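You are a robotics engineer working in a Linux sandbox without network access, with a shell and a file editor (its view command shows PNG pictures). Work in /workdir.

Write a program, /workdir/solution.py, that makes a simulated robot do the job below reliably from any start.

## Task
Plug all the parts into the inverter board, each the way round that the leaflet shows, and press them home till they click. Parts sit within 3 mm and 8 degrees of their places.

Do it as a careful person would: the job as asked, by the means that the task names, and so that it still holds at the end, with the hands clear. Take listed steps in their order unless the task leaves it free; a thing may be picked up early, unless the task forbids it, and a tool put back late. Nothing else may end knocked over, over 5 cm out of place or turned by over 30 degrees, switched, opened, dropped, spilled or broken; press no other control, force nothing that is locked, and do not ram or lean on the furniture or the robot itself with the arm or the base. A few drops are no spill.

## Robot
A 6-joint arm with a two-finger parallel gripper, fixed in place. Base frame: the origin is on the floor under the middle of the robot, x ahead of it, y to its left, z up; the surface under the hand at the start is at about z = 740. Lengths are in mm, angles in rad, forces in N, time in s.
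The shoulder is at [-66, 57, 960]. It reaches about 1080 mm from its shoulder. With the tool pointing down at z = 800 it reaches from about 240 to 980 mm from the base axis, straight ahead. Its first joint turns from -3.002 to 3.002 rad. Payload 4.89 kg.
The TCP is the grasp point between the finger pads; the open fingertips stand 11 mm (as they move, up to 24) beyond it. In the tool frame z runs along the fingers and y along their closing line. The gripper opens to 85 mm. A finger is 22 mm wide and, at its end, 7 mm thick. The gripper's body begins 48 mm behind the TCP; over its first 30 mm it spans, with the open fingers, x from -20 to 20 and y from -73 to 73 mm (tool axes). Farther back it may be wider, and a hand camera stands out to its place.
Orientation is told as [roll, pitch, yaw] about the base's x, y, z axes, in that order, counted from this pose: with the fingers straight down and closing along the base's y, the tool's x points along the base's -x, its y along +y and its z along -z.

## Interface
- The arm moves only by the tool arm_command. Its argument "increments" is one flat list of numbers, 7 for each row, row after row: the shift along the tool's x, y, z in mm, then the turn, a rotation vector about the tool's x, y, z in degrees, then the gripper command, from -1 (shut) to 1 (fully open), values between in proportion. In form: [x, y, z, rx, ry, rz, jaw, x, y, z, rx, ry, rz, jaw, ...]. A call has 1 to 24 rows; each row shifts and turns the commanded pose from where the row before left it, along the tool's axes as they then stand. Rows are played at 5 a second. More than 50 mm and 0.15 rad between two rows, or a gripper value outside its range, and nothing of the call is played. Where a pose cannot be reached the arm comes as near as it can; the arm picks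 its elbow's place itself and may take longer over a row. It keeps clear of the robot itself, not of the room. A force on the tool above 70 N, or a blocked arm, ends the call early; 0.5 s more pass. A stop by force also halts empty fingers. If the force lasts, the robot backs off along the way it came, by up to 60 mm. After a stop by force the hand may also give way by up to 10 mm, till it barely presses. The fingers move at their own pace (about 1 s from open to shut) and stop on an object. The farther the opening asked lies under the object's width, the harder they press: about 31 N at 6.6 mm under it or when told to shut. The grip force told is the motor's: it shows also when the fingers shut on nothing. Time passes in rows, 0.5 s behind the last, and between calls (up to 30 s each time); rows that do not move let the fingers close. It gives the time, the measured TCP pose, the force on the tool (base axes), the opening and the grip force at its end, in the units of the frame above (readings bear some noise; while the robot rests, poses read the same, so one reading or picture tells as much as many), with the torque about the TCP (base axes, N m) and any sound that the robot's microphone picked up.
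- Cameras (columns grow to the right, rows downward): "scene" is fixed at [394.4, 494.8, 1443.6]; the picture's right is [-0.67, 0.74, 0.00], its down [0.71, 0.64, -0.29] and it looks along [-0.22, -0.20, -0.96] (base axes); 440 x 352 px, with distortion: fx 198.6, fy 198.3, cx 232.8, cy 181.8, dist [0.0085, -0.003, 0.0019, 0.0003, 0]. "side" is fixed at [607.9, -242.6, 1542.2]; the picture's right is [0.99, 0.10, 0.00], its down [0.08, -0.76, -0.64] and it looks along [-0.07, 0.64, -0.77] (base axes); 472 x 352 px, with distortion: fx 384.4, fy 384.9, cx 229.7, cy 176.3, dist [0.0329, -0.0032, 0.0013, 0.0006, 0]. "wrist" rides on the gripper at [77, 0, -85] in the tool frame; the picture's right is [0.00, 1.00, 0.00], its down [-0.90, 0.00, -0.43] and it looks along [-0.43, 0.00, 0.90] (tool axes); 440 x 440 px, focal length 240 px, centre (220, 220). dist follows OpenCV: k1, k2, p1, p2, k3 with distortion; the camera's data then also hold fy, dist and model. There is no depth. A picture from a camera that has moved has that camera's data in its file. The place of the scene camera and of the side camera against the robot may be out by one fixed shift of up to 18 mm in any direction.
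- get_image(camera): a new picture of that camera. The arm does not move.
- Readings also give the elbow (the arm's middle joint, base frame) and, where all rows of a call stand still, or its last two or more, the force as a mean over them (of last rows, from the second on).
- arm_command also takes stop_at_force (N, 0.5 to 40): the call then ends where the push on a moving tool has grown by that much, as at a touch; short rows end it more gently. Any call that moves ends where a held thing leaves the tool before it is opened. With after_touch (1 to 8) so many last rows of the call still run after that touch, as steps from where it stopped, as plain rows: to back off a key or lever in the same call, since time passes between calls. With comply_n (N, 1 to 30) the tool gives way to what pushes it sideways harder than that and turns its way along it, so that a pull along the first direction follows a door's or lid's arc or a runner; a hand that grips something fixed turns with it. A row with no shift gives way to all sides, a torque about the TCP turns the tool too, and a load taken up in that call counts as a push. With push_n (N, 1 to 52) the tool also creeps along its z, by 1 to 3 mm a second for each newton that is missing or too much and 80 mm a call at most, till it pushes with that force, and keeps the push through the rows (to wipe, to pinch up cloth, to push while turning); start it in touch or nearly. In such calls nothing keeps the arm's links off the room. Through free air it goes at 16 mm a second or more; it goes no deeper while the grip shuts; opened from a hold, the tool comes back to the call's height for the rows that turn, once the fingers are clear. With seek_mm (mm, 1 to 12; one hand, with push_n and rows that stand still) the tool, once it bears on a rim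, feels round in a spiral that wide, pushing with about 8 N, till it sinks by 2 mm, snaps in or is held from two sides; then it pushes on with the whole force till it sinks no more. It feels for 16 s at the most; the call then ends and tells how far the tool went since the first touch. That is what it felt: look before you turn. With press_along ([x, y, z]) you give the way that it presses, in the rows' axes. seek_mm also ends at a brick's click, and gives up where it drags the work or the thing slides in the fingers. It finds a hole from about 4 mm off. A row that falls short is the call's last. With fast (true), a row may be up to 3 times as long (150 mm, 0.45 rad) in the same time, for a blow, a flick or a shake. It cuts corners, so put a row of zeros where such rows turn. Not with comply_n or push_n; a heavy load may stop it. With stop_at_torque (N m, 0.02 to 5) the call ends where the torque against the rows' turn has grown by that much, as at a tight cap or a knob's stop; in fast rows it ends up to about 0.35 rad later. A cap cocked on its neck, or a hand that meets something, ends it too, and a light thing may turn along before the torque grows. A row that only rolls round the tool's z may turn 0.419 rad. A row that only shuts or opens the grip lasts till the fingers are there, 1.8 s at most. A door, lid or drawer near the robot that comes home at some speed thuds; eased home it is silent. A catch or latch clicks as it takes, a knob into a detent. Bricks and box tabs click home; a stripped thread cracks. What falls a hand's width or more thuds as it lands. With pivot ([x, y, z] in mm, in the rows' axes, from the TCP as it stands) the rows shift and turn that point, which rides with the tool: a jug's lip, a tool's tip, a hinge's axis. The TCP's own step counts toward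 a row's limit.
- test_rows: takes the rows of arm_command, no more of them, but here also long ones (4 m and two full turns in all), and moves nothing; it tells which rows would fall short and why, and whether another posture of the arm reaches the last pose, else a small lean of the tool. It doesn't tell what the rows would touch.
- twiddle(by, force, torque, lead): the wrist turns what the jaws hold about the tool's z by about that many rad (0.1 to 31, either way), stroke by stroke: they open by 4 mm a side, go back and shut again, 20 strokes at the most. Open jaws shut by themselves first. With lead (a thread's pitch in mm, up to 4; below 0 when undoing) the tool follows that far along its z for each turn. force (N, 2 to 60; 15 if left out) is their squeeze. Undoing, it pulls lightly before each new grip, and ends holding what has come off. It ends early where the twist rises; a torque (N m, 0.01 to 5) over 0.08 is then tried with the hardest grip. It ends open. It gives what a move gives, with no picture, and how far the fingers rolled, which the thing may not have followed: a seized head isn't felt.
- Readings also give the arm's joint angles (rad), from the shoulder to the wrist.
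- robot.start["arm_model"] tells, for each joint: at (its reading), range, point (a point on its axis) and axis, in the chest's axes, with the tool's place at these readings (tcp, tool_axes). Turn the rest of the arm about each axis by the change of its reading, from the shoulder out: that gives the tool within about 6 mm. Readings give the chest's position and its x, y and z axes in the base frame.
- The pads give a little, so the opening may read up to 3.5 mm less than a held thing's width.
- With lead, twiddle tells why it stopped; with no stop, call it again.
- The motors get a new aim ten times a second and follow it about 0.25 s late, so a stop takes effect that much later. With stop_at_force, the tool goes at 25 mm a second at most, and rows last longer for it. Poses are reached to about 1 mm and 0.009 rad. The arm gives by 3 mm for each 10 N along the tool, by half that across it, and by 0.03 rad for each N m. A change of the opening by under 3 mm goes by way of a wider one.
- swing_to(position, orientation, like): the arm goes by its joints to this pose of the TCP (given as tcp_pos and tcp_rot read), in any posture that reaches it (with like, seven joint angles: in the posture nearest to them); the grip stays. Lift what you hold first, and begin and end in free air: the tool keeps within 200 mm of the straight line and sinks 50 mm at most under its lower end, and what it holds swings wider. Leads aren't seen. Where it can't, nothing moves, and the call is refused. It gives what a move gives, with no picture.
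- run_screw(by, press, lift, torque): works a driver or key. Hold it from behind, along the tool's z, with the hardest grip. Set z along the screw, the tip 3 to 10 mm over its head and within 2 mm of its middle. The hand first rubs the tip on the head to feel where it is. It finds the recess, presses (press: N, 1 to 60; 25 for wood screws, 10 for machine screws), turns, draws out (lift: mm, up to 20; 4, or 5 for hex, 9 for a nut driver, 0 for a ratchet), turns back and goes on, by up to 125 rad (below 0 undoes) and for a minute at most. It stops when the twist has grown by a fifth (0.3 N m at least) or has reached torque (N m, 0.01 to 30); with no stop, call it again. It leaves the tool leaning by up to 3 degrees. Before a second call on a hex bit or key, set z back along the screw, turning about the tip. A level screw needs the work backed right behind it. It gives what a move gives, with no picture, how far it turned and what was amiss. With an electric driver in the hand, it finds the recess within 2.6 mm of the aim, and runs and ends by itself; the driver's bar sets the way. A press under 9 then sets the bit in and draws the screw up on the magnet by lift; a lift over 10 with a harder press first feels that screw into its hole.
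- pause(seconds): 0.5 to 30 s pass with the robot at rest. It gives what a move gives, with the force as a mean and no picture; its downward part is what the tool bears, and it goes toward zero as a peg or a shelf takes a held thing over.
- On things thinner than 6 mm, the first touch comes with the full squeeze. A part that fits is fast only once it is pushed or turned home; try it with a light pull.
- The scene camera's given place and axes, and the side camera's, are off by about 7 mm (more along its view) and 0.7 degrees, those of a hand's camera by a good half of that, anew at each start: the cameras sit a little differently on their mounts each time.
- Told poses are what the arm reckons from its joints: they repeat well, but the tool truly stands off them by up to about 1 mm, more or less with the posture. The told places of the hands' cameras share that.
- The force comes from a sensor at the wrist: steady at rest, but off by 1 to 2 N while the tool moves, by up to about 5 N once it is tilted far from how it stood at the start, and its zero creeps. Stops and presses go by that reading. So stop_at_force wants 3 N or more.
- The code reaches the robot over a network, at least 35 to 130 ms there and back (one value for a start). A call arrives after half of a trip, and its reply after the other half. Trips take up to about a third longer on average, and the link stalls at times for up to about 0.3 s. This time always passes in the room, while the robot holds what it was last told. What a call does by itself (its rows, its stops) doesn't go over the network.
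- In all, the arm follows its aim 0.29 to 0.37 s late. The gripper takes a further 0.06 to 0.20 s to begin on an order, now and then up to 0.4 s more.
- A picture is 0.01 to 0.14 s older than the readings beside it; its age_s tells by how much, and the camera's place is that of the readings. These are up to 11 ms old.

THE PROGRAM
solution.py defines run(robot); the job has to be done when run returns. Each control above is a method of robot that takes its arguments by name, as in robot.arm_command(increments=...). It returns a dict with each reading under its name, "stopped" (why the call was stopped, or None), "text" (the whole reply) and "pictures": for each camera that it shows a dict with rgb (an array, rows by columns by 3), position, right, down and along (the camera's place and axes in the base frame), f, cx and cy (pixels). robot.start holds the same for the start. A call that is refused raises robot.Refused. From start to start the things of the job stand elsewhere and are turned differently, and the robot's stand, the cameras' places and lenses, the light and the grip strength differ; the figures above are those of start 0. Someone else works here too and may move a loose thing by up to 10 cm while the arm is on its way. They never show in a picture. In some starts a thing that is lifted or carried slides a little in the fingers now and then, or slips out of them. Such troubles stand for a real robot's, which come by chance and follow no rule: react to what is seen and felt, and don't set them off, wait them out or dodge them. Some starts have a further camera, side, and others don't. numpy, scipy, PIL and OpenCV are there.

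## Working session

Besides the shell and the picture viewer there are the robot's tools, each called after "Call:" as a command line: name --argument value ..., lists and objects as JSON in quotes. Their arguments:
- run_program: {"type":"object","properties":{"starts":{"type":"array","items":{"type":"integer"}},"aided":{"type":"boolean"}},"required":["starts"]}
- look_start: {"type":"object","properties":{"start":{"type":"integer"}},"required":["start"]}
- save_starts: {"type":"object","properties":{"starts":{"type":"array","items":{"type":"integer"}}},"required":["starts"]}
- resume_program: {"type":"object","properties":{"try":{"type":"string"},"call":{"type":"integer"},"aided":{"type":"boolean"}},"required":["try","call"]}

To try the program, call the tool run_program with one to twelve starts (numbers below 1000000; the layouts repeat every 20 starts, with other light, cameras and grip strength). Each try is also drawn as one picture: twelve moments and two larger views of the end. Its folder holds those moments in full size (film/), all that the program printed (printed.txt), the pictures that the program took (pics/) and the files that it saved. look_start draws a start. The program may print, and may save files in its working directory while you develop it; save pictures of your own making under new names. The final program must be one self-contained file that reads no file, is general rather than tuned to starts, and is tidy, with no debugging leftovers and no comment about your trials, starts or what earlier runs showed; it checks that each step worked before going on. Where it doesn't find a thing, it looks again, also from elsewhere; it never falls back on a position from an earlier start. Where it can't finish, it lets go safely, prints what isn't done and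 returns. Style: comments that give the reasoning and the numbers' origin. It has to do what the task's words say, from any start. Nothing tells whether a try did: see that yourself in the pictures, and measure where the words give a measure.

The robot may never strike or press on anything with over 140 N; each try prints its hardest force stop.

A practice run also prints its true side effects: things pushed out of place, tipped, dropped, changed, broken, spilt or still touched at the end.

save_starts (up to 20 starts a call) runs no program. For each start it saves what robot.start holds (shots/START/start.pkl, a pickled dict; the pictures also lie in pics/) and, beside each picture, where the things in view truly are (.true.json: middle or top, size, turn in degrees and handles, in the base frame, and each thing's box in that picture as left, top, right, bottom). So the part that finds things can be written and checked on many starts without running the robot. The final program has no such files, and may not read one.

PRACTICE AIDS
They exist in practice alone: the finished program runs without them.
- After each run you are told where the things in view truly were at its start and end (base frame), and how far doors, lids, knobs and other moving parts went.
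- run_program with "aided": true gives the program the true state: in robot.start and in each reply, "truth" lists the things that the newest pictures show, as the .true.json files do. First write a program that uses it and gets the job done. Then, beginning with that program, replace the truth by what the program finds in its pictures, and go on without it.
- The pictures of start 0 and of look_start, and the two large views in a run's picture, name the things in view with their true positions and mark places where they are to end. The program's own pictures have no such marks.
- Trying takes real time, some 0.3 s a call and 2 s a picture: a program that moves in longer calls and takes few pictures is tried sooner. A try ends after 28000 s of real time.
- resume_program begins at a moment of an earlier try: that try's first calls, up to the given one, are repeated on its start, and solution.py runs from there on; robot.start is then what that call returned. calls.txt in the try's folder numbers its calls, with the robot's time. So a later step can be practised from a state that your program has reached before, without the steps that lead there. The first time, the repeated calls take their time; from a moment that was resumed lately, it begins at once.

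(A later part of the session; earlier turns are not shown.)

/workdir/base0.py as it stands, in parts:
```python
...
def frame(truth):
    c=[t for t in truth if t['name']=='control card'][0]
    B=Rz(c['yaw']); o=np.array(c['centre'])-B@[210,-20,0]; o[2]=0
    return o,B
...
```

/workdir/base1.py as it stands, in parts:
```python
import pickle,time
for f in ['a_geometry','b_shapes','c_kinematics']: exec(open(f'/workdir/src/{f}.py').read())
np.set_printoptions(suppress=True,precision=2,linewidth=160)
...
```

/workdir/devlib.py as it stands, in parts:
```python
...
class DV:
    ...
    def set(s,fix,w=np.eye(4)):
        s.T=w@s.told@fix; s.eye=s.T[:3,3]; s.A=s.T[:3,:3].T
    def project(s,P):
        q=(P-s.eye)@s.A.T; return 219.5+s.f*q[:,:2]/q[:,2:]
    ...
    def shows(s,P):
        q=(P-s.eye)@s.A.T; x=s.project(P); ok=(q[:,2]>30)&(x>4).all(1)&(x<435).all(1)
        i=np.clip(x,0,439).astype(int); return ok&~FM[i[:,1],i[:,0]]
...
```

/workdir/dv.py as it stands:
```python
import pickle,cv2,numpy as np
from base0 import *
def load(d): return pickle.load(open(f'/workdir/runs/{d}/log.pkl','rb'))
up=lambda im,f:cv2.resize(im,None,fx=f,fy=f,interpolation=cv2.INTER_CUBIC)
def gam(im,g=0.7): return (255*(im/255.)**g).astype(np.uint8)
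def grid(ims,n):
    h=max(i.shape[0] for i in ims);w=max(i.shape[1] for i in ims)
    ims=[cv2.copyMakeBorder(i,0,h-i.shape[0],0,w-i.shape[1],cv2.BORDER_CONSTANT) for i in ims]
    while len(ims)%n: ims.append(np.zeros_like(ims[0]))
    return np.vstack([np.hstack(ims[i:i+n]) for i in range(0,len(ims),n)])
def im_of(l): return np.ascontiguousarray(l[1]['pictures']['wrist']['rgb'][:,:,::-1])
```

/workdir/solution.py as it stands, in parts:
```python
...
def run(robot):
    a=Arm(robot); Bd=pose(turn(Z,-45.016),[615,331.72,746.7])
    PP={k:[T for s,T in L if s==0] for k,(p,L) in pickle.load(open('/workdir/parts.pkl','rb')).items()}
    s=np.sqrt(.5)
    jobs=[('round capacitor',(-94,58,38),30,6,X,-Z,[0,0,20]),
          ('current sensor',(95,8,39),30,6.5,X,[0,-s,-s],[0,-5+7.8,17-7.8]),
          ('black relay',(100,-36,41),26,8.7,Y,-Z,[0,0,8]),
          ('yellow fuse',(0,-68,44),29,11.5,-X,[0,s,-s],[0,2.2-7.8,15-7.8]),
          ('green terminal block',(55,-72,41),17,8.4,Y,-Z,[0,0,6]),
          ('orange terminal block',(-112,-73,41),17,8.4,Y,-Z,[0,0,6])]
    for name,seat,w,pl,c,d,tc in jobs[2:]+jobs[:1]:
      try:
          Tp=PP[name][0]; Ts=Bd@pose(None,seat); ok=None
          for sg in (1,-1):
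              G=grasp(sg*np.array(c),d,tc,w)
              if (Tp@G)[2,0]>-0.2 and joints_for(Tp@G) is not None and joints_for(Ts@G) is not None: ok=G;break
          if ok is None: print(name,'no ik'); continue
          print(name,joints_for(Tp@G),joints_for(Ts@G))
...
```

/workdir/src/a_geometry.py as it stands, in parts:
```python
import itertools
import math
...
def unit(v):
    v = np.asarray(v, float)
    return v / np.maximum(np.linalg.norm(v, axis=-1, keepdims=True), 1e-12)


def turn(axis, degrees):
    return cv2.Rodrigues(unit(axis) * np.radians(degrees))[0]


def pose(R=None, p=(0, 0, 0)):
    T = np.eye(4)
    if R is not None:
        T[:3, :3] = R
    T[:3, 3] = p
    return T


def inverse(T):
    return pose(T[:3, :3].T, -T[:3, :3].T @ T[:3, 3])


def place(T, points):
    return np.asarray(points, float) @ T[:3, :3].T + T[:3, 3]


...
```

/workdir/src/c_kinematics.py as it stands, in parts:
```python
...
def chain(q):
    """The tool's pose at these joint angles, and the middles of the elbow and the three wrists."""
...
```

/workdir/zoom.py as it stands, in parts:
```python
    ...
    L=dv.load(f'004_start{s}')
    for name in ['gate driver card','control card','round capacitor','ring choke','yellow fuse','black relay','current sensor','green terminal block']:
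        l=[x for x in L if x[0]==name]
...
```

View /workdir/v/a.png

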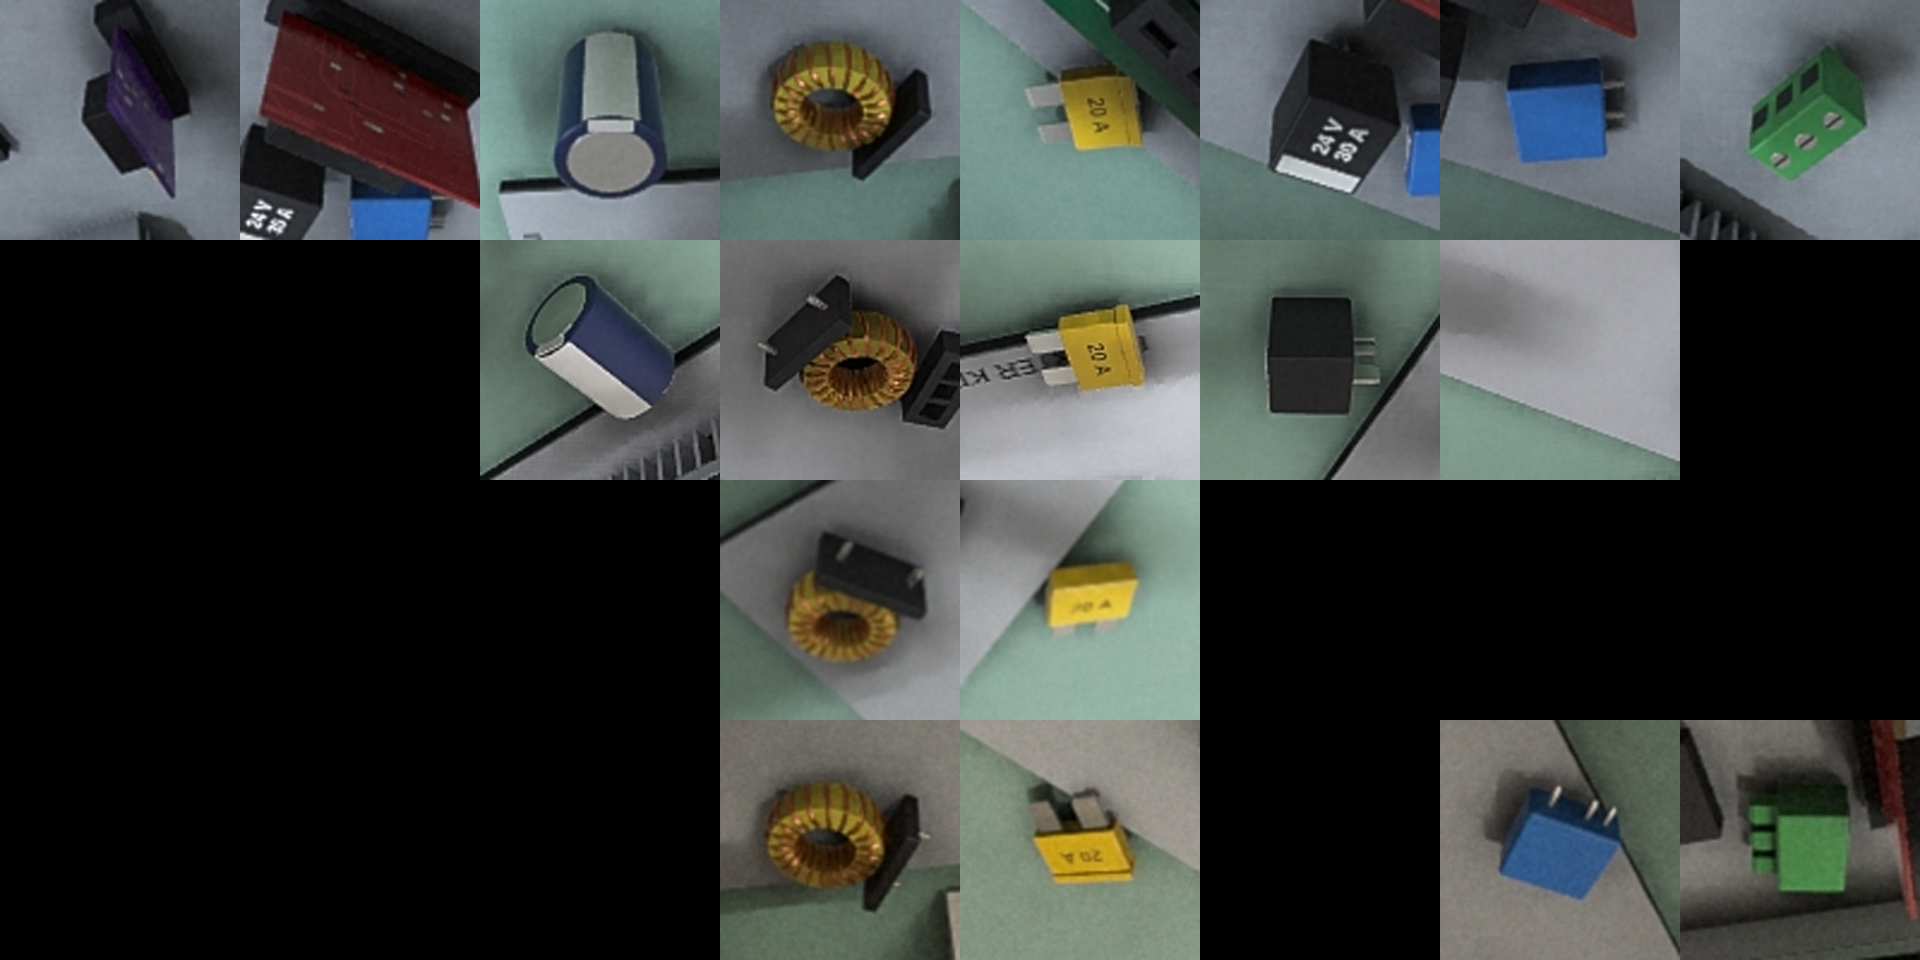

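```bash
cd /workdir && cp -r src src_old && sed -i "s#/workdir/src/{f}.py#/workdir/src_old/{f}.py#" devlib.py base1.py && rm src/d_edges.py && cat > src/b_shapes.py <<'EOF'

# ======================================================================================
# Shapes: every thing is a set of boxes and cylinders with flat marks on them
# ======================================================================================

# Axes in which a prism's outline is drawn, for each direction in which it is drawn out.
PRISM_AXES = {"z": np.array([X, Y, Z]), "y": np.array([X, Z, Y]), "x": np.array([Y, Z, X])}
CUBE = np.array(list(itertools.product((-1.0, 1.0), repeat=3)))


def ball_of_directions(count):
    """Directions spread evenly, on a golden spiral."""
    z = 1 - 2 * (np.arange(count) + 0.5) / count
    around = np.arange(count) * np.pi * (3 - np.sqrt(5))
    return np.c_[np.sqrt(1 - z * z) * np.cos(around), np.sqrt(1 - z * z) * np.sin(around), z]


DIRECTIONS = ball_of_directions(200)


class Prism:
    """A convex outline drawn out from lo to hi along an axis.

    bevel is the radius of its rounded edges; a smooth prism stands for a cylinder. With facing
    (+1 or -1) it is only a mark on a face that looks that way along the axis. sides gives each
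    side a paint of its own. A prism that is not crisp shows no edges worth looking for.
    """

    def __init__(self, outline, lo, hi, paint, axis="z", bevel=0.0, smooth=False, facing=0,
                 sides=None, crisp=True):
        self.outline, self.lo, self.hi = np.array(outline, float), lo, hi  # anticlockwise
        self.axes, self.bevel, self.smooth = PRISM_AXES[axis], bevel, smooth
        self.facing, self.crisp = facing, crisp
        self.paint, self.side_paints = paint, sides or [paint] * len(self.outline)
        self.steps = np.roll(self.outline, -1, 0) - self.outline
        self.outward = unit(self.steps[:, ::-1] * [1, -1])
        self.corners = np.r_[self.lift(self.outline, lo), self.lift(self.outline, hi)]
        self.normals = np.r_[self.lift(self.outward, 0), [-self.axes[2], self.axes[2]]]
        self.offsets = np.r_[(self.outward * self.outline).sum(1), -lo, hi]

    def lift(self, flat, height):
        return np.c_[flat, np.broadcast_to(height, len(flat))] @ self.axes

    def block(self):
        """Middle, axes, half sizes and radius of the outline's corners, as one row."""
        low, high = np.r_[self.outline.min(0), self.lo], np.r_[self.outline.max(0), self.hi]
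        half = (high - low) / 2
        return np.r_[(low + half) @ self.axes, self.axes.ravel(), half, half[:2].min() * self.smooth]

    def edges(self, spacing):
        """Rows of: point, direction, the two faces' normals, bevel, smooth, length stood for."""
        rows = []

        def add(a, b, n1, n2, smooth=False):
            length = np.linalg.norm(b - a)
            count = max(1, int(length / spacing + 0.37))
            for s in (np.arange(count) + 0.5) / count:
                rows.append(np.r_[a + s * (b - a), (b - a) / length, n1, n2, self.bevel, smooth,
                                  length / count])

        n = len(self.outline)
        low, high, up = self.corners[:n], self.corners[n:], self.axes[2]
        for i in range(n):
            j = (i + 1) % n
            if self.facing:
                add(high[i], high[j], self.facing * up, self.facing * up)
            else:
                add(low[i], low[j], self.normals[i], -up)
                add(high[i], high[j], self.normals[i], up)
                add(low[j], high[j], self.normals[i], self.normals[j],
                    self.smooth and self.side_paints[i] == self.side_paints[j])
        return np.array(rows)

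    def skin(self, spacing):
        """Rows of: a point of the surface, its normal, the area that it stands for, its paint."""
        def spread(a, b):
            count = max(1, int(abs(b - a) / spacing + 0.6))
            return a + (b - a) * (np.arange(count) + 0.5) / count

        low, high = self.outline.min(0), self.outline.max(0)
        grid = np.array(list(itertools.product(spread(low[0], high[0]), spread(low[1], high[1]))))
        grid = grid[(grid @ self.outward.T <= self.offsets[:-2] + 1e-6).all(1)]
        area = cv2.contourArea(self.outline.astype(np.float32))
        patches = [(self.lift(grid, height), sign * self.axes[2], area, self.paint)
                   for sign, height in ((-1, self.lo), (1, self.hi))
                   if self.facing in (0, sign) and len(grid)]
        if not self.facing:
            for corner, step, normal, paint in zip(self.outline, self.steps, self.normals,
                                                   self.side_paints):
                length = np.linalg.norm(step)
                s, h = np.meshgrid(spread(0, length) / length, spread(self.lo, self.hi))
                patches.append((self.lift(corner + s.reshape(-1, 1) * step, h.ravel()), normal,
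                                length * (self.hi - self.lo), paint))
        return np.vstack([np.c_[points, np.tile(np.r_[normal, area / len(points), PAINT[paint]],
                                                (len(points), 1))]
                          for points, normal, area, paint in patches])


def rectangle(a, b):
    return [(a[0], b[0]), (a[1], b[0]), (a[1], b[1]), (a[0], b[1])]


def span(width, middle=0.0):
    return middle - width / 2, middle + width / 2


def circle(radius, a=0.0, b=0.0, count=8):
    angles = (np.arange(count) + 0.5) * 2 * np.pi / count
    # The corners lie as far outside the true circle as the sides' middles lie inside it.
    radius = radius * 2 / (1 + np.cos(np.pi / count))
    return np.c_[a + radius * np.cos(angles), b + radius * np.sin(angles)]


def box(x, y, z, paint, **more):
    return Prism(rectangle(x, y), z[0], z[1], paint, **more)


def mark(outline, height, paint, axis="z", facing=1, crisp=True):
    return Prism(outline, height, height, paint, axis, facing=facing, crisp=crisp)


class Shape:
    """Prisms in one frame."""

    def __init__(self, prisms, edge_spacing=2.0):
        self.prisms, self.edge_spacing = prisms, edge_spacing
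        self.solids = [p for p in prisms if not p.facing]
        self.corners = np.vstack([p.corners for p in self.solids])
        self.normals = np.vstack([p.normals for p in self.solids])
        self.offsets = np.concatenate([p.offsets for p in self.solids])
        self.first_face = np.cumsum([0] + [len(p.offsets) for p in self.solids[:-1]])
        self.middle = (self.corners.min(0) + self.corners.max(0)) / 2
        self.radius = np.linalg.norm(self.corners - self.middle, axis=1).max()
        self.blocks = np.array([p.block() for p in self.solids])
        # The paints that each solid may show, its marks' included, as a set of bits.
        self.block_paints = np.array([
            sum(1 << PAINT[paint] for paint in {solid.paint, *solid.side_paints} | {
                m.paint for m in prisms if m.facing and
                (m.corners.mean(0) @ solid.normals.T - solid.offsets).max() < 1})
            for solid in self.solids])

    @functools.cached_property
    def edges(self):
        edges = np.vstack([p.edges(self.edge_spacing) for p in self.prisms if p.crisp])
        # An edge that is sunk in another prism never shows.
        return edges[self.gap(edges[:, :3] + 0.1 * (edges[:, 6:9] + edges[:, 9:12])) > -0.05]

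    @functools.lru_cache(maxsize=None)
    def skin(self, spacing):
        """Rows as Prism.skin gives them, and from which of the DIRECTIONS each can be seen."""
        skins = []
        for i, prism in enumerate(self.prisms):
            skin = prism.skin(spacing * (0.6 if prism.facing else 1))
            bare = self.gap(skin[:, :3] + 0.3 * skin[:, 3:6]) > 0
            for later in self.prisms[i + 1:]:
                if later.facing:
                    outside = (skin[:, :3] @ later.normals.T - later.offsets)[:, :-2].max(1)
                    bare &= (outside > 0) | (skin[:, 3:6] @ later.axes[2] * later.facing < 0.5)
            skins.append(skin[bare])
        skin = np.vstack(skins)
        lifted = skin[:, :3] + 0.6 * skin[:, 3:6]
        seen = [(skin[:, 3:6] @ d < 0.1) | ~self.hides(lifted, self.middle + 200 * d)
                for d in DIRECTIONS]
        return skin.astype(np.float32), np.array(seen)

    def gap(self, points):
        """Distance of points from the shape (negative inside; an underestimate off its edges)."""
        heights = points @ self.normals.T - self.offsets
        return np.maximum.reduceat(heights, self.first_face, axis=1).min(1)

    def hides(self, points, eye):
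        """Which of the points the shape hides from an eye; all in the shape's frame."""
        start = (points @ self.normals.T - self.offsets).astype(np.float32)
        rate = (self.normals @ eye - self.offsets).astype(np.float32) - start
        rate[np.abs(rate) < 1e-6] = 1e-6
        crossing = -start / rate
        enter = np.maximum.reduceat(np.where(rate < 0, crossing, 0), self.first_face, axis=1)
        leave = np.minimum.reduceat(np.where(rate > 0, crossing, 1), self.first_face, axis=1)
        return (leave > np.maximum(enter, 0) + 1e-3).any(1)


class Blocks:
    """The solids of placed shapes, [(shape, pose), ...], for distances and silhouettes."""

    def __init__(self, placed):
        rows = np.vstack([shape.blocks for shape, _ in placed])
        T = np.array([T for shape, T in placed for _ in shape.blocks])
        self.middles = np.einsum("nij,nj->ni", T[:, :3, :3], rows[:, :3]) + T[:, :3, 3]
        self.axes = rows[:, 3:12].reshape(-1, 3, 3) @ T[:, :3, :3].transpose(0, 2, 1)
        self.halves, self.rounding = rows[:, 12:15], rows[:, 15]
        self.paints = np.concatenate([shape.block_paints for shape, _ in placed])
        reach = np.einsum("ni,nij->nj", self.halves, np.abs(self.axes))
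        self.low, self.high = self.middles - reach, self.middles + reach

    def gaps(self, points, radii, far):
        """Distance of each ball from the nearest solid (negative inside), far at the most."""
        reach = np.broadcast_to(radii + far, len(points))[:, None]
        low, high = points - reach, points + reach
        near = np.flatnonzero((self.high > low.min(0)).all(1) & (self.low < high.max(0)).all(1))
        close = low[:, 2, None] < self.high[near, 2]
        for k in (0, 1):
            close &= (low[:, k, None] < self.high[near, k]) & (high[:, k, None] > self.low[near, k])
        ball, solid = np.nonzero(close)
        solid = near[solid]
        local = np.einsum("nij,nj->ni", self.axes[solid], points[ball] - self.middles[solid])
        out, rounding = np.abs(local) - self.halves[solid], self.rounding[solid]
        side = outside(out[:, 0] + rounding, out[:, 1] + rounding) - rounding
        gaps = np.full(len(points), float(far))
        np.minimum.at(gaps, ball, outside(side, out[:, 2]) + far - reach[ball, 0])
        return gaps

    def in_front(self, point, eye):
        """Which solids may stand between a point and an eye.

        A solid cannot, if both lie beyond the face that the point is farthest out of.
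        """
        here = np.einsum("nij,nj->ni", self.axes, point - self.middles)
        there = np.einsum("nij,nj->ni", self.axes, eye - self.middles)
        rows, face = np.arange(len(here)), (np.abs(here) - self.halves).argmax(1)
        return there[rows, face] * np.sign(here[rows, face]) < self.halves[rows, face]


def outside(a, b):
    """Signed distance from a corner, given the signed distances from its two sides."""
    return np.hypot(np.maximum(a, 0), np.maximum(b, 0)) + np.minimum(np.maximum(a, b), 0)
EOF
sed -i 's/^import itertools$/import functools\nimport itertools/' src/a_geometry.py
cat > src/a2_paints.py <<'EOF'

# ======================================================================================
# Paints
# ======================================================================================

# Each paint's colour in a picture that is balanced so that the grey mat reads 150, 150, 150;
# the range of brightness that light and shade give it; and how far its hue strays (rad).
PAINTS = {
    "mat": ((150, 150, 150), (0.5, 1.35), 0.04),
    "table": ((120, 155, 130), (0.45, 1.35), 0.05),
    "pcb": ((35, 100, 60), (0.4, 1.6), 0.12),
    "black": ((45, 45, 45), (0.05, 1.5), 0.06),
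    "grey": ((110, 110, 110), (0.3, 1.8), 0.06),
    "white": ((200, 200, 195), (0.5, 1.4), 0.06),
    "metal": ((150, 152, 145), (0.45, 1.7), 0.09),
    "navy": ((35, 42, 75), (0.4, 1.6), 0.09),
    "blue": ((30, 85, 160), (0.4, 1.4), 0.1),
    "yellow": ((200, 160, 30), (0.4, 1.3), 0.09),
    "copper": ((120, 80, 25), (0.35, 1.7), 0.12),
    "orange": ((200, 100, 40), (0.35, 1.3), 0.09),
    "green": ((60, 140, 60), (0.3, 1.4), 0.09),
    "purple": ((55, 35, 90), (0.35, 1.6), 0.1),
    "red": ((110, 35, 32), (0.35, 1.6), 0.1),
}
# "any" is for print, holes and other patches that are of no one colour.
PAINT = {name: index for index, name in enumerate([*PAINTS, "any"])}
EOF
cat > src/d_things.py <<'EOF'

# ======================================================================================
# The kit. Sizes are measured from close pictures, and from the fingers' opening on the parts.
#
# The board's frame has x along its long side, toward the relay; y toward the leaflet; z up from
# the mat. A part's frame stands in the middle of its body's underside and, once the part is
# seated the way round that the leaflet shows, has the board's axes: the capacitor's stripe
# toward +x, the cards' chips and the terminals' wire holes toward -y, the relay's bar and the
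# wide end of the sensor's wedge toward -x.
# ======================================================================================

PCB_TOP, MAT_THICKNESS = 30.5, 8.0
MAT = ((-390, 390), (-115, 250))
TABLE = ((-600, 600), (-370, 465))


class Kind:
    """A kind of part.

    seats: where its sockets are, with their size, the height of their tops and their paint.
    nests: the black holders on the mat that fit it, each with its turn in degrees.
    grips: where the pads may bear: closing axis, ranges of x, y and z, and what it costs.
    """

    def __init__(self, name, prisms, seats, socket, nests, grips, reversible=False):
        self.name, self.shape, self.reversible = name, Shape(prisms), reversible
        self.paint, self.round = prisms[0].paint, prisms[0].smooth and prisms[0].axes[2, 2] == 1
        self.pin_length, self.height = -self.shape.corners[:, 2].min(), self.shape.corners[:, 2].max()
        self.grips = grips
        width, depth, top, paint = socket
        self.seats = [pose(None, (x, y, top)) for x, y in seats]
        self.sockets = [box(span(width, x), span(depth, y), (PCB_TOP - 1, top), paint) for x, y in seats]
        # A nest is a copy of the socket, 1.5 mm larger, without the top millimetre's lead-in.
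        top -= PCB_TOP + 0.9
        self.nests = [pose(turn(Z, degrees), (x, y, top)) for x, y, degrees in nests]
        self.nest_boxes = [box(span((depth if degrees else width) + 1.5, x),
                               span((width if degrees else depth) + 1.5, y), (-1, top), "black")
                           for x, y, degrees in nests]


def pins(places, length, width=1.4, depth=1.4):
    return [box(span(width, x), span(depth), (-length, 0), "metal", crisp=width > 5) for x in places]


def card(name, paint, width, height, chip, lamp, tabs, **more):
    chip_x, chip_z = chip
    prisms = [box(span(width), span(1.6), (0, height), paint),
              box(chip_x, (-10.2, -0.8), chip_z, "black", bevel=0.4),
              box(lamp[0], (-4.2, -0.8), lamp[1], "any", crisp=False),
              *[box(span(w, x), span(1.6), (-8, 0), "any", crisp=False) for x, w in tabs]]
    return Kind(name, prisms, grips=[(Y, chip_x, (-10.2, 0.8), chip_z, 0),
                                     (X, span(width), span(1.6), (0, height), 2),
                                     (X, chip_x, (-10.2, -0.8), chip_z, 2)], **more)


def block_grips(width, depth, height, pin_length):
    """Across either pair of sides; or, only to move the part, from its top to its pins' ends."""
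    return [(X, span(width), span(depth), (0, height), 0.2),
            (Y, span(width), span(depth), (0, height), 0),
            (Z, span(width - 8), span(2), (-pin_length, height), 4)]


def terminal(name, paint, width, screws, **more):
    prisms = [box(span(width), span(16.7), (0, 20.8), paint, bevel=0.7),
              *[box(span(6, x), span(6), (-8.5, 0), paint, bevel=0.5) for x in screws],
              *[mark(circle(2.85, x, 0, 10), 21.1, "metal") for x in screws],
              *[mark(rectangle(span(6.6, x), (6, 14)), -8.55, "black", "y", -1) for x in screws]]
    return Kind(name, prisms, grips=block_grips(width, 16.7, 20.8, 8.5), **more)


# In the order of the leaflet's steps.
KINDS = [
    card("gate driver card", "purple", 35.8, 34.2, chip=((-14.9, 6.2), (15.5, 32.3)),
         lamp=((9.7, 15.1), (21.2, 29.3)), tabs=((-7.2, 16.5), (10.5, 9.2)),
         seats=[(-24, 58), (26, 58), (-24, 13), (26, 13)], socket=(40.2, 9.2, 41, "black"),
         nests=[(-270, 120, 0), (-200, 120, 0), (200, 120, 0), (270, 120, 0)]),
    Kind("capacitor",
         [Prism(circle(14.85, count=30), 0, 40.1, "navy", bevel=1, smooth=True,
                sides=["white"] * 2 + ["navy"] * 25 + ["white"] * 3),
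          *pins((-5, 5), 6), mark(circle(11.5, count=20), 40.3, "metal"),
          mark(rectangle((11.1, 14.4), span(11.4)), 40.6, "white")],
         seats=[(-94, -36), (-94, 11), (-94, 58)], socket=(26.2, 22.2, 38, "black"),
         nests=[(-200, 50, 0), (-270, 50, 90), (-340, 50, 0)],
         grips=[(X, span(30), span(1), (1, 39), 0)]),
    Kind("current sensor",
         [box(span(29.8), span(13.4), (0, 27.4), "blue", bevel=0.7), *pins((-9, 3, 9), 6.6),
          mark([(-9.5, -4.6), (10, -0.9), (10, 0.9), (-9.5, 4.6)], 27.7, "white")],
         seats=[(95, 8)], socket=(30.4, 14.4, 39, "white"), nests=[(270, 50, 90)],
         grips=block_grips(29.8, 13.4, 27.4, 6.6)),
    Kind("ring choke",
         [Prism(circle(17.9, 0, 23.3, 30), -6.4, 6.4, "copper", "y", bevel=1.5, smooth=True),
          box(span(35.7), span(19.6), (0, 4.7), "black", bevel=0.5), *pins((-12, 12), 6.6),
          *[mark(circle(9.2, 0, 23.3, 16), 6.4 * side, "any", "y", side) for side in (-1, 1)]],
         seats=[(95, 55)], socket=(36.4, 20.4, 39, "white"), nests=[(340, 50, 0)],
         grips=[(Y, span(26), span(14), (11, 38), 0), (X, span(37), span(12), (22, 24.6), 0.2)],
         reversible=True),
    card("control card", "red", 60, 40.6, chip=((-25, 10.4), (20.2, 37.9)),
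         lamp=((18.4, 23.5), (27.6, 35.7)), tabs=((-9.4, 34.4), (19.4, 13.1)),
         seats=[(4, -28)], socket=(64.2, 9.2, 41, "black"), nests=[(210, -15, 0)]),
    Kind("relay",
         [box(span(28.8), span(25.8), (0, 25.4), "black", bevel=0.7),
          *pins((-8,), 8.6, 5, 1), *pins((3, 9.5), 8.6, 2.8, 1),
          mark(rectangle((-12.7, -6), span(22.5)), 25.7, "white"),
          mark(rectangle((-4, 12.5), span(19)), 25.7, "any", crisp=False)],
         seats=[(100, -36)], socket=(32.3, 26.3, 41, "grey"), nests=[(200, 50, 0)],
         grips=block_grips(28.8, 25.8, 25.4, 8.6)),
    Kind("fuse",
         [box(span(28.8), span(6.6), (0, 18.6), "yellow", bevel=0.5),
          box(span(28.8), span(8.6), (18.5, 22), "yellow", bevel=0.5), *pins((-8, 8), 11.6, 8.3)],
         seats=[(-45, -68), (0, -68)], socket=(34.2, 12.3, 44, "black"),
         nests=[(-200, -15, 0), (-270, -15, 90)],
         grips=[(X, span(28.8), span(6.6), (0, 22), 0), (Y, span(28.8), span(8.6), (18.5, 22), 0),
                (Z, span(22), span(1.4), (-11.6, 22), 4)], reversible=True),
    terminal("green terminal block", "green", 30.5, (-10.2, 0, 10.2), seats=[(55, -72)],
             socket=(34.9, 14.4, 41, "green"), nests=[(300, -15, 0)]),
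    terminal("orange terminal block", "orange", 20.2, (-5.1, 5.1), seats=[(-112, -73)],
             socket=(24.7, 14.4, 41, "orange"), nests=[(-340, -15, 0)]),
]


def board_prisms():
    heat_sink = box(span(270), span(170), (-1, PCB_TOP - 1.5), "grey", crisp=False)
    pcb = box(span(270), span(170), (PCB_TOP - 1.6, PCB_TOP), "pcb")
    # White bars beside the capacitors' sockets show where the stripes go.
    bars = [mark(rectangle((-77.8, -69.3), span(22.5, y)), PCB_TOP, "white") for y in (-36, 11, 58)]
    return [heat_sink, pcb, *bars, *[p for kind in KINDS for p in kind.sockets + kind.nest_boxes]]


BOARD = Shape(board_prisms(), edge_spacing=4.0)
# The mat has black sides, and black lettering in one corner.
MAT_SHAPE = Shape([box(*MAT, (-MAT_THICKNESS, 0), "mat"),
                   box(MAT[0], span(0.2, MAT[1][0]), (-MAT_THICKNESS, 0), "black"),
                   box(MAT[0], span(0.2, MAT[1][1]), (-MAT_THICKNESS, 0), "black"),
                   box(span(0.2, MAT[0][0]), MAT[1], (-MAT_THICKNESS, 0), "black"),
                   box(span(0.2, MAT[0][1]), MAT[1], (-MAT_THICKNESS, 0), "black"),
                   box((-378, -285), (-110, -96), (-1, 0), "black")])
# The table stands in a corner of the room. Nothing lower than its top is of use to the arm.
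TABLE_SHAPE = Shape([box(span(4000), span(4000), (-300, -MAT_THICKNESS), "table")])
WALLS = Shape([box(span(4000), (TABLE[1][1], 900), (-300, 1500), "any"),
               box((TABLE[0][1], 1100), span(4000), (-300, 1500), "any")])
# The leaflet, 420 by 325 mm, stands just behind the mat and leans back by 28 degrees.
LEAFLET = Shape([box(span(422), (0, 80), (-10, 328), "any")])
BENCH = [(BOARD, pose()), (MAT_SHAPE, pose()), (TABLE_SHAPE, pose()), (WALLS, pose()),
         (LEAFLET, pose(turn(X, -28.3), (0, 253, -MAT_THICKNESS)))]

# ======================================================================================
# The hand and the arm, as balls
# ======================================================================================

FULL_OPENING, PAD_WIDTH, PAD_LENGTH = 85.0, 22.0, 37.5
# The wrist camera in the tool's frame, as the robot tells it: right, down, along, place.
MOUNT = pose(np.array([[0, 1, 0], [-0.9028, 0, -0.43], [-0.43, 0, 0.9028]]).T, (76.9, 0, -83.6))


def fingertip(opening):
    """How far the fingertips stand beyond the TCP: they swing on links of 57.5 mm."""
    return math.sqrt(57.5 ** 2 - (37 - (85.4 - opening) / 2) ** 2) - 33


def balls(x, y, z, radius):
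    """Balls that fill a box, as rows of middle and radius."""
    def spread(low, high):
        inner = max(high - low - 2 * radius, 0)
        return (low + high) / 2 + np.linspace(-0.5, 0.5, math.ceil(inner / (1.6 * radius)) + 1) * inner

    return np.array([(*p, radius) for p in itertools.product(spread(*x), spread(*y), spread(*z))])


def rod(a, b, radius):
    count = math.ceil(np.linalg.norm(np.subtract(b, a)) / (1.2 * radius)) + 1
    return np.c_[np.linspace(a, b, count), np.full(count, radius)]


# A finger, with y counted out from the pad's face and z from its tip: the tip's corners, the
# pad, the stiffener behind it, the knuckle.
FINGER = np.vstack([[(x, y, 0, 0) for x in (-11, -5.5, 0, 5.5, 11) for y in (0, 7.5)],
                    balls((-11, 11), (0, 7.5), (-12, 0), 2),
                    balls((-11, 11), (0, 7.5), (-39, -10), 3.75),
                    balls((-8, 8), (6, 14), (-38, -7), 4),
                    balls((-12, 12), (10, 22), (-42, -29), 6),
                    balls((-14, 14), (0, 32), (-58, -37), 7)])
# Palm, motor, coupling and force sensor; then the camera with its strut.
PALM = np.vstack([balls((-24, 24), (-38, 38), (-100, -62), 13), rod((0, 0, -108), (0, 0, -205), 43),
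                  balls((66, 104), (-18, 18), (-114, -76), 10), rod((40, 0, -125), (80, 0, -105), 10)])


@functools.lru_cache(maxsize=None)
def hand_balls(opening):
    """The hand at an opening, in the tool's frame; the fingers' balls come first."""
    half, tip = opening / 2, fingertip(opening)
    crank = math.radians(-11 + 46 * (1 - opening / FULL_OPENING))
    elbow = (30.6 + 32 * math.cos(crank), -83.5 + 32 * math.sin(crank))
    links = np.vstack([rod((x, 13, -77.5), (x, half + 7.5, tip - 44.5), 7) for x in (-13, 0, 13)] +
                      [rod((x, *elbow), (x, half + 25.5, tip - 51), 8) for x in (-6, 6)] +
                      [rod((x, *elbow), (x, 30.6, -83.5), 9) for x in (-6, 6)])
    finger, mirror = FINGER + (0, half, tip, 0), (1, -1, 1, 1)
    return np.vstack([finger, finger * mirror, links, links * mirror, PALM])


def arm_balls(q):
    """The wrist's housings and the forearm at these joint angles, in the base's frame."""
    elbow, first, second, third = chain(q)[1]
    return np.vstack([rod(elbow, first, 52), rod(first, second, 60), rod(second, third, 60)])
EOF
cat > build.py <<'EOF'
import glob,sys
src=''.join(open(f).read() for f in ['src/a_geometry.py','src/a2_paints.py']+[f for f in sorted(glob.glob('src/[b-z]*.py'))])
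extra=''.join(open(f).read() for f in sys.argv[1:])
open('solution.py','w').write(src+extra)
EOF
cat > S.py <<'EOF'
import glob as _g
for _f in ['/workdir/src/a_geometry.py','/workdir/src/a2_paints.py']+sorted(_g.glob('/workdir/src/[b-z]*.py')): exec(compile(open(_f).read(),_f,'exec'))
np.set_printoptions(suppress=True,precision=2,linewidth=170)
EOF
cat > colours.py <<'EOF'
import devlib as D, dv, pickle
from S import *
cams=dict(zip((0,7,3,10),pickle.load(open('board3.pkl','rb'))[1])); PP=pickle.load(open('parts.pkl','rb'))
NM={'round capacitor':'capacitor','black relay':'relay','yellow fuse':'fuse'}
KD={k.name:k for k in KINDS}; data={}
for s in (0,7,3,10):
    L=dv.load(f'004_start{s}'); Tb,cam=cams[s]
    def look(v,P):
        x=v.project(P).round().astype(int); return cv2.GaussianBlur(v.rgb,(0,0),0.7)[x[:,1],x[:,0]].astype(float)
    g=np.array([(u,w,0) for u in range(-380,380,9) for w in range(-105,240,9) if abs(u)>170 or w>130],float); M=[]
    tb=np.array([(u,w,-8) for u in range(-550,550,15) for w in range(-350,-130,15)],float); TB=[]
    pc=np.array([(u,w,30.5) for u in range(-130,130,5) for w in range(-80,80,5)],float); pc=pc[BOARD.gap(pc+[0,0,5])>4]; PC=[]
    for l in L:
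        v=D.DV(l[1]['pictures']['wrist']); v.set(cam['fix'])
        for G,o in ((g,M),(tb,TB),(pc,PC)):
            P=place(Tb,G); P=P[v.shows(P)]; o.append(look(v,P))
    mat=np.median(np.vstack(M),0); print(s,mat); gain=150/mat
    for n,o in (('mat',M),('table',TB),('pcb',PC)): data.setdefault(n,{})[s]=np.vstack(o)*gain
    for name,(p,fits) in PP.items():
        for s2,T in fits:
            if s2!=s: continue
            sh=KD[NM.get(name,name)].shape; skin,seen=sh.skin(2.0); 
            inner=np.linalg.norm(skin[:,None,:3]-sh.edges[None,:,:3],axis=2).min(1)>1.6
            for l in L:
                if l[0]!=name: continue
                v=D.DV(l[1]['pictures']['wrist']); v.set(cam['fix']); eye=place(inverse(T),v.eye); d=unit(eye-sh.middle)
                ok=inner&(skin[:,3:6]@d>0.3)&~sh.hides(skin[:,:3]+0.7*skin[:,3:6],eye)&v.shows(place(T,skin[:,:3]))&(skin[:,2]>(2 if 'card' in name else -99))
                c=look(v,place(T,skin[ok,:3]))*gain
                for n,i in PAINT.items():
                    m=skin[ok,7]==i
                    if m.any(): data.setdefault(n,{}).setdefault(s,np.zeros((0,3))); data[n][s]=np.vstack([data[n][s],c[m]])
for n,d in data.items():
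    for s,c in d.items():
        e=unit(np.median(unit(c),0)); al=c@e; res=np.sqrt(np.maximum((c*c).sum(1)-al*al,0)); m=np.median(al)
        print(f'{n:7s}{s:3d} n={len(c):6d}',(e*m).round(),'bright',np.percentile(al/m,[2,10,90,98]),'res',np.percentile(res,[50,80,95]),'ang',np.percentile(res/al,[50,80,95]))
EOF
export OMP_NUM_THREADS=1; time python3 colours.py
```

```text
0 [113. 120. 127.]
7 [144. 145. 148.]
3 [137. 138. 140.]
10 [117. 113. 105.]
mat      0 n= 55401 [150. 149. 150.] bright [0.17 0.32 1.34 1.47] res [ 1.48  3.38 25.99] ang [nan nan nan]
mat      7 n= 32148 [149. 150. 151.] bright [0.18 0.34 1.25 1.35] res [ 1.19  2.51 23.2 ] ang [0.   0.02 0.22]
mat      3 n= 28114 [149. 150. 150.] bright [0.21 0.36 1.29 1.4 ] res [ 1.34  2.64 16.39] ang [0.01 0.02 0.16]
mat     10 n= 29363 [149. 149. 151.] bright [0.16 0.34 1.29 1.41] res [ 2.12  3.58 19.24] ang [0.01 0.02 0.23]
table    0 n= 13120 [140. 165. 149.] bright [0.59 0.72 1.29 1.44] res [2.03 2.98 4.37] ang [0.01 0.01 0.02]
table    7 n= 11060 [129. 152. 138.] bright [0.37 0.73 1.27 1.39] res [1.84 2.63 3.57] ang [0.01 0.01 0.02]
table    3 n=  7498 [130. 154. 138.] bright [0.66 0.75 1.3  1.47] res [1.87 2.85 4.45] ang [0.01 0.01 0.02]
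table   10 n=  5760 [126. 149. 134.] bright [0.63 0.73 1.38 1.48] res [2.25 3.56 5.32] ang [0.01 0.01 0.02]
pcb      0 n= 30929 [ 61. 100.  74.] bright [0.45 0.7  1.88 3.05] res [11.37 24.72 68.93] ang [0.09 0.17 0.23]
pcb      7 n= 22527 [55. 94. 69.] bright [0.46 0.72 1.85 2.98] res [ 9.63 22.52 65.91] ang [0.08 0.17 0.23]
pcb      3 n= 17628 [53. 92. 67.] bright [0.54 0.72 1.64 2.82] res [ 8.54 20.03 56.02] ang [0.07 0.16 0.23]
pcb     10 n= 19707 [54. 97. 70.] bright [0.6  0.73 2.01 3.2 ] res [ 9.04 23.51 78.12] ang [0.07 0.17 0.24]
white    0 n=   738 [230. 223. 216.] bright [0.23 0.67 1.17 1.29] res [2.09 5.64 7.09] ang [0.01 0.02 0.03]
white    7 n=   216 [144. 146. 137.] bright [0.27 0.93 1.04 1.07] res [ 0.93  1.42 10.92] ang [0.   0.01 0.07]
white   10 n=    60 [92. 91. 90.] bright [0.88 0.9  1.12 1.15] res [2.29 3.49 7.38] ang [0.02 0.02 0.04]
metal    0 n=  2393 [194. 186. 174.] bright [0.5  0.79 1.71 1.73] res [ 3.32  8.1  11.89] ang [0.01 0.02 0.04]
metal    7 n=  1123 [105. 124. 108.] bright [0.26 0.63 1.56 2.31] res [ 2.46 16.8  32.8 ] ang [0.01 0.08 0.09]
metal    3 n=   265 [162. 158. 147.] bright [0.36 0.45 1.25 1.55] res [ 3.36  9.74 32.38] ang [0.01 0.05 0.12]
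metal   10 n=   318 [149. 148. 141.] bright [0.22 0.45 1.69 2.17] res [ 7.9  20.38 35.87] ang [0.03 0.06 0.18]
navy     0 n=    54 [64. 71. 99.] bright [0.76 0.79 1.53 1.68] res [ 9.13 16.93 19.41] ang [0.07 0.12 0.14]
navy     7 n=   424 [29. 35. 40.] bright [0.64 0.82 1.7  3.02] res [ 3.9   6.81 18.15] ang [0.06 0.11 0.14]
black    0 n=  2995 [34. 34. 35.] bright [0.53 0.66 2.13 3.01] res [ 1.61  4.12 20.7 ] ang [0.03 0.08 0.24]
black    7 n=  2806 [37. 37. 37.] bright [0.36 0.56 1.73 2.34] res [1.32 1.99 3.08] ang [0.02 0.04 0.07]
black    3 n=   565 [30. 30. 29.] bright [0.34 0.51 1.45 1.68] res [ 1.28  7.4  18.06] ang [0.02 0.22 0.41]
any      0 n=  2185 [82. 80. 79.] bright [0.46 0.53 2.3  2.75] res [ 2.37  4.23 22.67] ang [0.02 0.03 0.13]
any      7 n=  1761 [41. 36. 30.] bright [0.16 0.34 1.82 2.95] res [12.52 25.73 32.75] ang [0.15 0.39 0.47]
any      3 n=  1089 [55. 33. 14.] bright [0.13 0.26 1.38 1.75] res [ 5.55  9.22 30.32] ang [0.1  0.24 0.48]
blue     0 n=  1991 [ 54. 101. 162.] bright [0.29 0.42 1.39 1.46] res [ 5.21 13.07 33.22] ang [0.03 0.08 0.14]
blue    10 n=  1908 [ 52. 100. 165.] bright [0.4  0.49 1.21 1.26] res [ 3.96 13.39 22.98] ang [0.02 0.07 0.11]
yellow   0 n=   975 [210. 170.  51.] bright [0.25 0.43 1.23 1.26] res [ 7.72 17.73 52.4 ] ang [0.03 0.09 0.18]
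yellow   7 n=   975 [232. 194.  56.] bright [0.45 0.58 1.16 1.27] res [ 7.93 25.53 92.85] ang [0.03 0.09 0.25]
yellow   3 n=   968 [228. 195.  60.] bright [0.49 0.64 1.13 1.16] res [ 6.69 12.99 52.76] ang [0.02 0.05 0.17]
yellow  10 n=   946 [239. 196.  53.] bright [0.44 0.55 1.12 1.43] res [ 11.64  19.5  129.41] ang [0.04 0.07 0.31]
orange   0 n=   835 [141.  75.  36.] bright [0.81 0.86 2.01 2.1 ] res [ 6.48 14.63 31.86] ang [0.03 0.09 0.15]
orange   3 n=   945 [165.  91.  41.] bright [0.38 0.53 1.59 1.62] res [ 7.45 12.43 35.93] ang [0.04 0.08 0.14]
green    0 n=  1151 [ 53. 100.  58.] bright [0.69 0.76 1.77 2.25] res [ 2.98  6.35 19.48] ang [0.02 0.04 0.11]
green   10 n=  1687 [ 56. 104.  59.] bright [0.25 0.38 1.81 1.99] res [ 5.44 13.34 28.23] ang [0.04 0.1  0.33]
purple   0 n=   852 [58. 43. 75.] bright [0.31 0.46 1.25 1.47] res [ 5.91 12.36 17.  ] ang [0.06 0.18 0.28]
red      0 n=  1470 [86. 33. 33.] bright [0.36 0.48 1.15 1.3 ] res [ 6.19 12.71 20.45] ang [0.06 0.2  0.38]
copper   7 n=  1080 [133. 100.  45.] bright [0.58 0.73 1.4  1.58] res [ 9.91 15.45 24.61] ang [0.06 0.09 0.12]
copper   3 n=  1080 [136. 104.  45.] bright [0.64 0.8  1.25 1.37] res [ 6.82 10.94 18.19] ang [0.04 0.06 0.09]/workdir/colours.py:35: RuntimeWarning: invalid value encountered in divide
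  print(f'{n:7s}{s:3d} n={len(c):6d}',(e*m).round(),'bright',np.percentile(al/m,[2,10,90,98]),'res',np.percentile(res,[50,80,95]),'ang',np.percentile(res/al,[50,80,95]))

real	0m3.173s
user	0m2.845s
sys	0m0.473s
```

```bash
cd /workdir && cat >> colours.py <<'EOF'
print()
for n,d in data.items():
    c=np.vstack(list(d.values())); L=c.max(1)+1e-3; a=c[:,0]-(c[:,1]+c[:,2])/2; b=(c[:,1]-c[:,2])*.866; m=np.hypot(a,b); h0=np.arctan2(np.median(b),np.median(a))
    dh=np.degrees((np.arctan2(b,a)-h0+np.pi)%(2*np.pi)-np.pi)
    print(f'{n:7s} hue {np.degrees(h0):5.0f}',np.percentile(dh,[5,20,80,95]).round(),'sat',np.percentile(m/L,[3,10,50,90,97]),'val',np.percentile(L,[3,10,50,90,97]).round())
EOF
export OMP_NUM_THREADS=1; python3 colours.py 2>/dev/null | tail -16
```

```text
mat     hue  -129 [-140.  -39.  119.  167.] sat [0.   0.01 0.02 0.14 0.47] val [ 34.  56. 152. 197. 213.]
table   hue   141 [-13.  -6.   3.   7.] sat [0.11 0.12 0.14 0.15 0.16] val [102. 115. 157. 204. 223.]
pcb     hue   141 [-49.  -6.   5.  11.] sat [0.03 0.08 0.37 0.53 0.65] val [ 56.  71.  99. 157. 231.]
white   hue    36 [-89.  -8.  29.  39.] sat [0.02 0.04 0.06 0.1  0.1 ] val [ 81. 100. 179. 262. 271.]
metal   hue    43 [-15. -10.  78.  92.] sat [0.02 0.04 0.1  0.16 0.21] val [ 66.  98. 181. 317. 337.]
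navy    hue  -153 [-49. -17.  17.  25.] sat [0.03 0.1  0.26 0.38 0.42] val [ 28.  33.  43.  98. 136.]
black   hue  -123 [-130.  -83.  121.  164.] sat [0.01 0.02 0.05 0.24 0.45] val [ 18.  23.  37.  72. 100.]
any     hue    40 [-141.  -31.    7.  103.] sat [0.01 0.02 0.08 0.71 0.76] val [  9.  26.  59. 135. 202.]
blue    hue  -144 [-3. -2.  0.  2.] sat [0.39 0.47 0.59 0.62 0.64] val [ 53.  73. 166. 211. 221.]
yellow  hue    47 [-3. -1.  3.  4.] sat [0.33 0.49 0.68 0.75 0.78] val [ 86. 131. 222. 259. 266.]
orange  hue    22 [-3. -1.  2.  3.] sat [0.48 0.54 0.65 0.7  0.72] val [ 77.  98. 145. 255. 281.]
green   hue   123 [-61.  -2.   3.   4.] sat [0.19 0.33 0.45 0.49 0.58] val [ 32.  44. 103. 179. 190.]
purple  hue   -91 [-7. -3.  3. 11.] sat [0.15 0.22 0.37 0.64 0.7 ] val [30. 39. 74. 90. 97.]
red     hue     0 [-2. -1.  1.  6.] sat [0.39 0.52 0.62 0.85 0.92] val [ 37.  49.  85.  98. 105.]
copper  hue    39 [-7. -4.  4.  8.] sat [0.46 0.5  0.59 0.65 0.69] val [ 89. 105. 135. 173. 190.]
```

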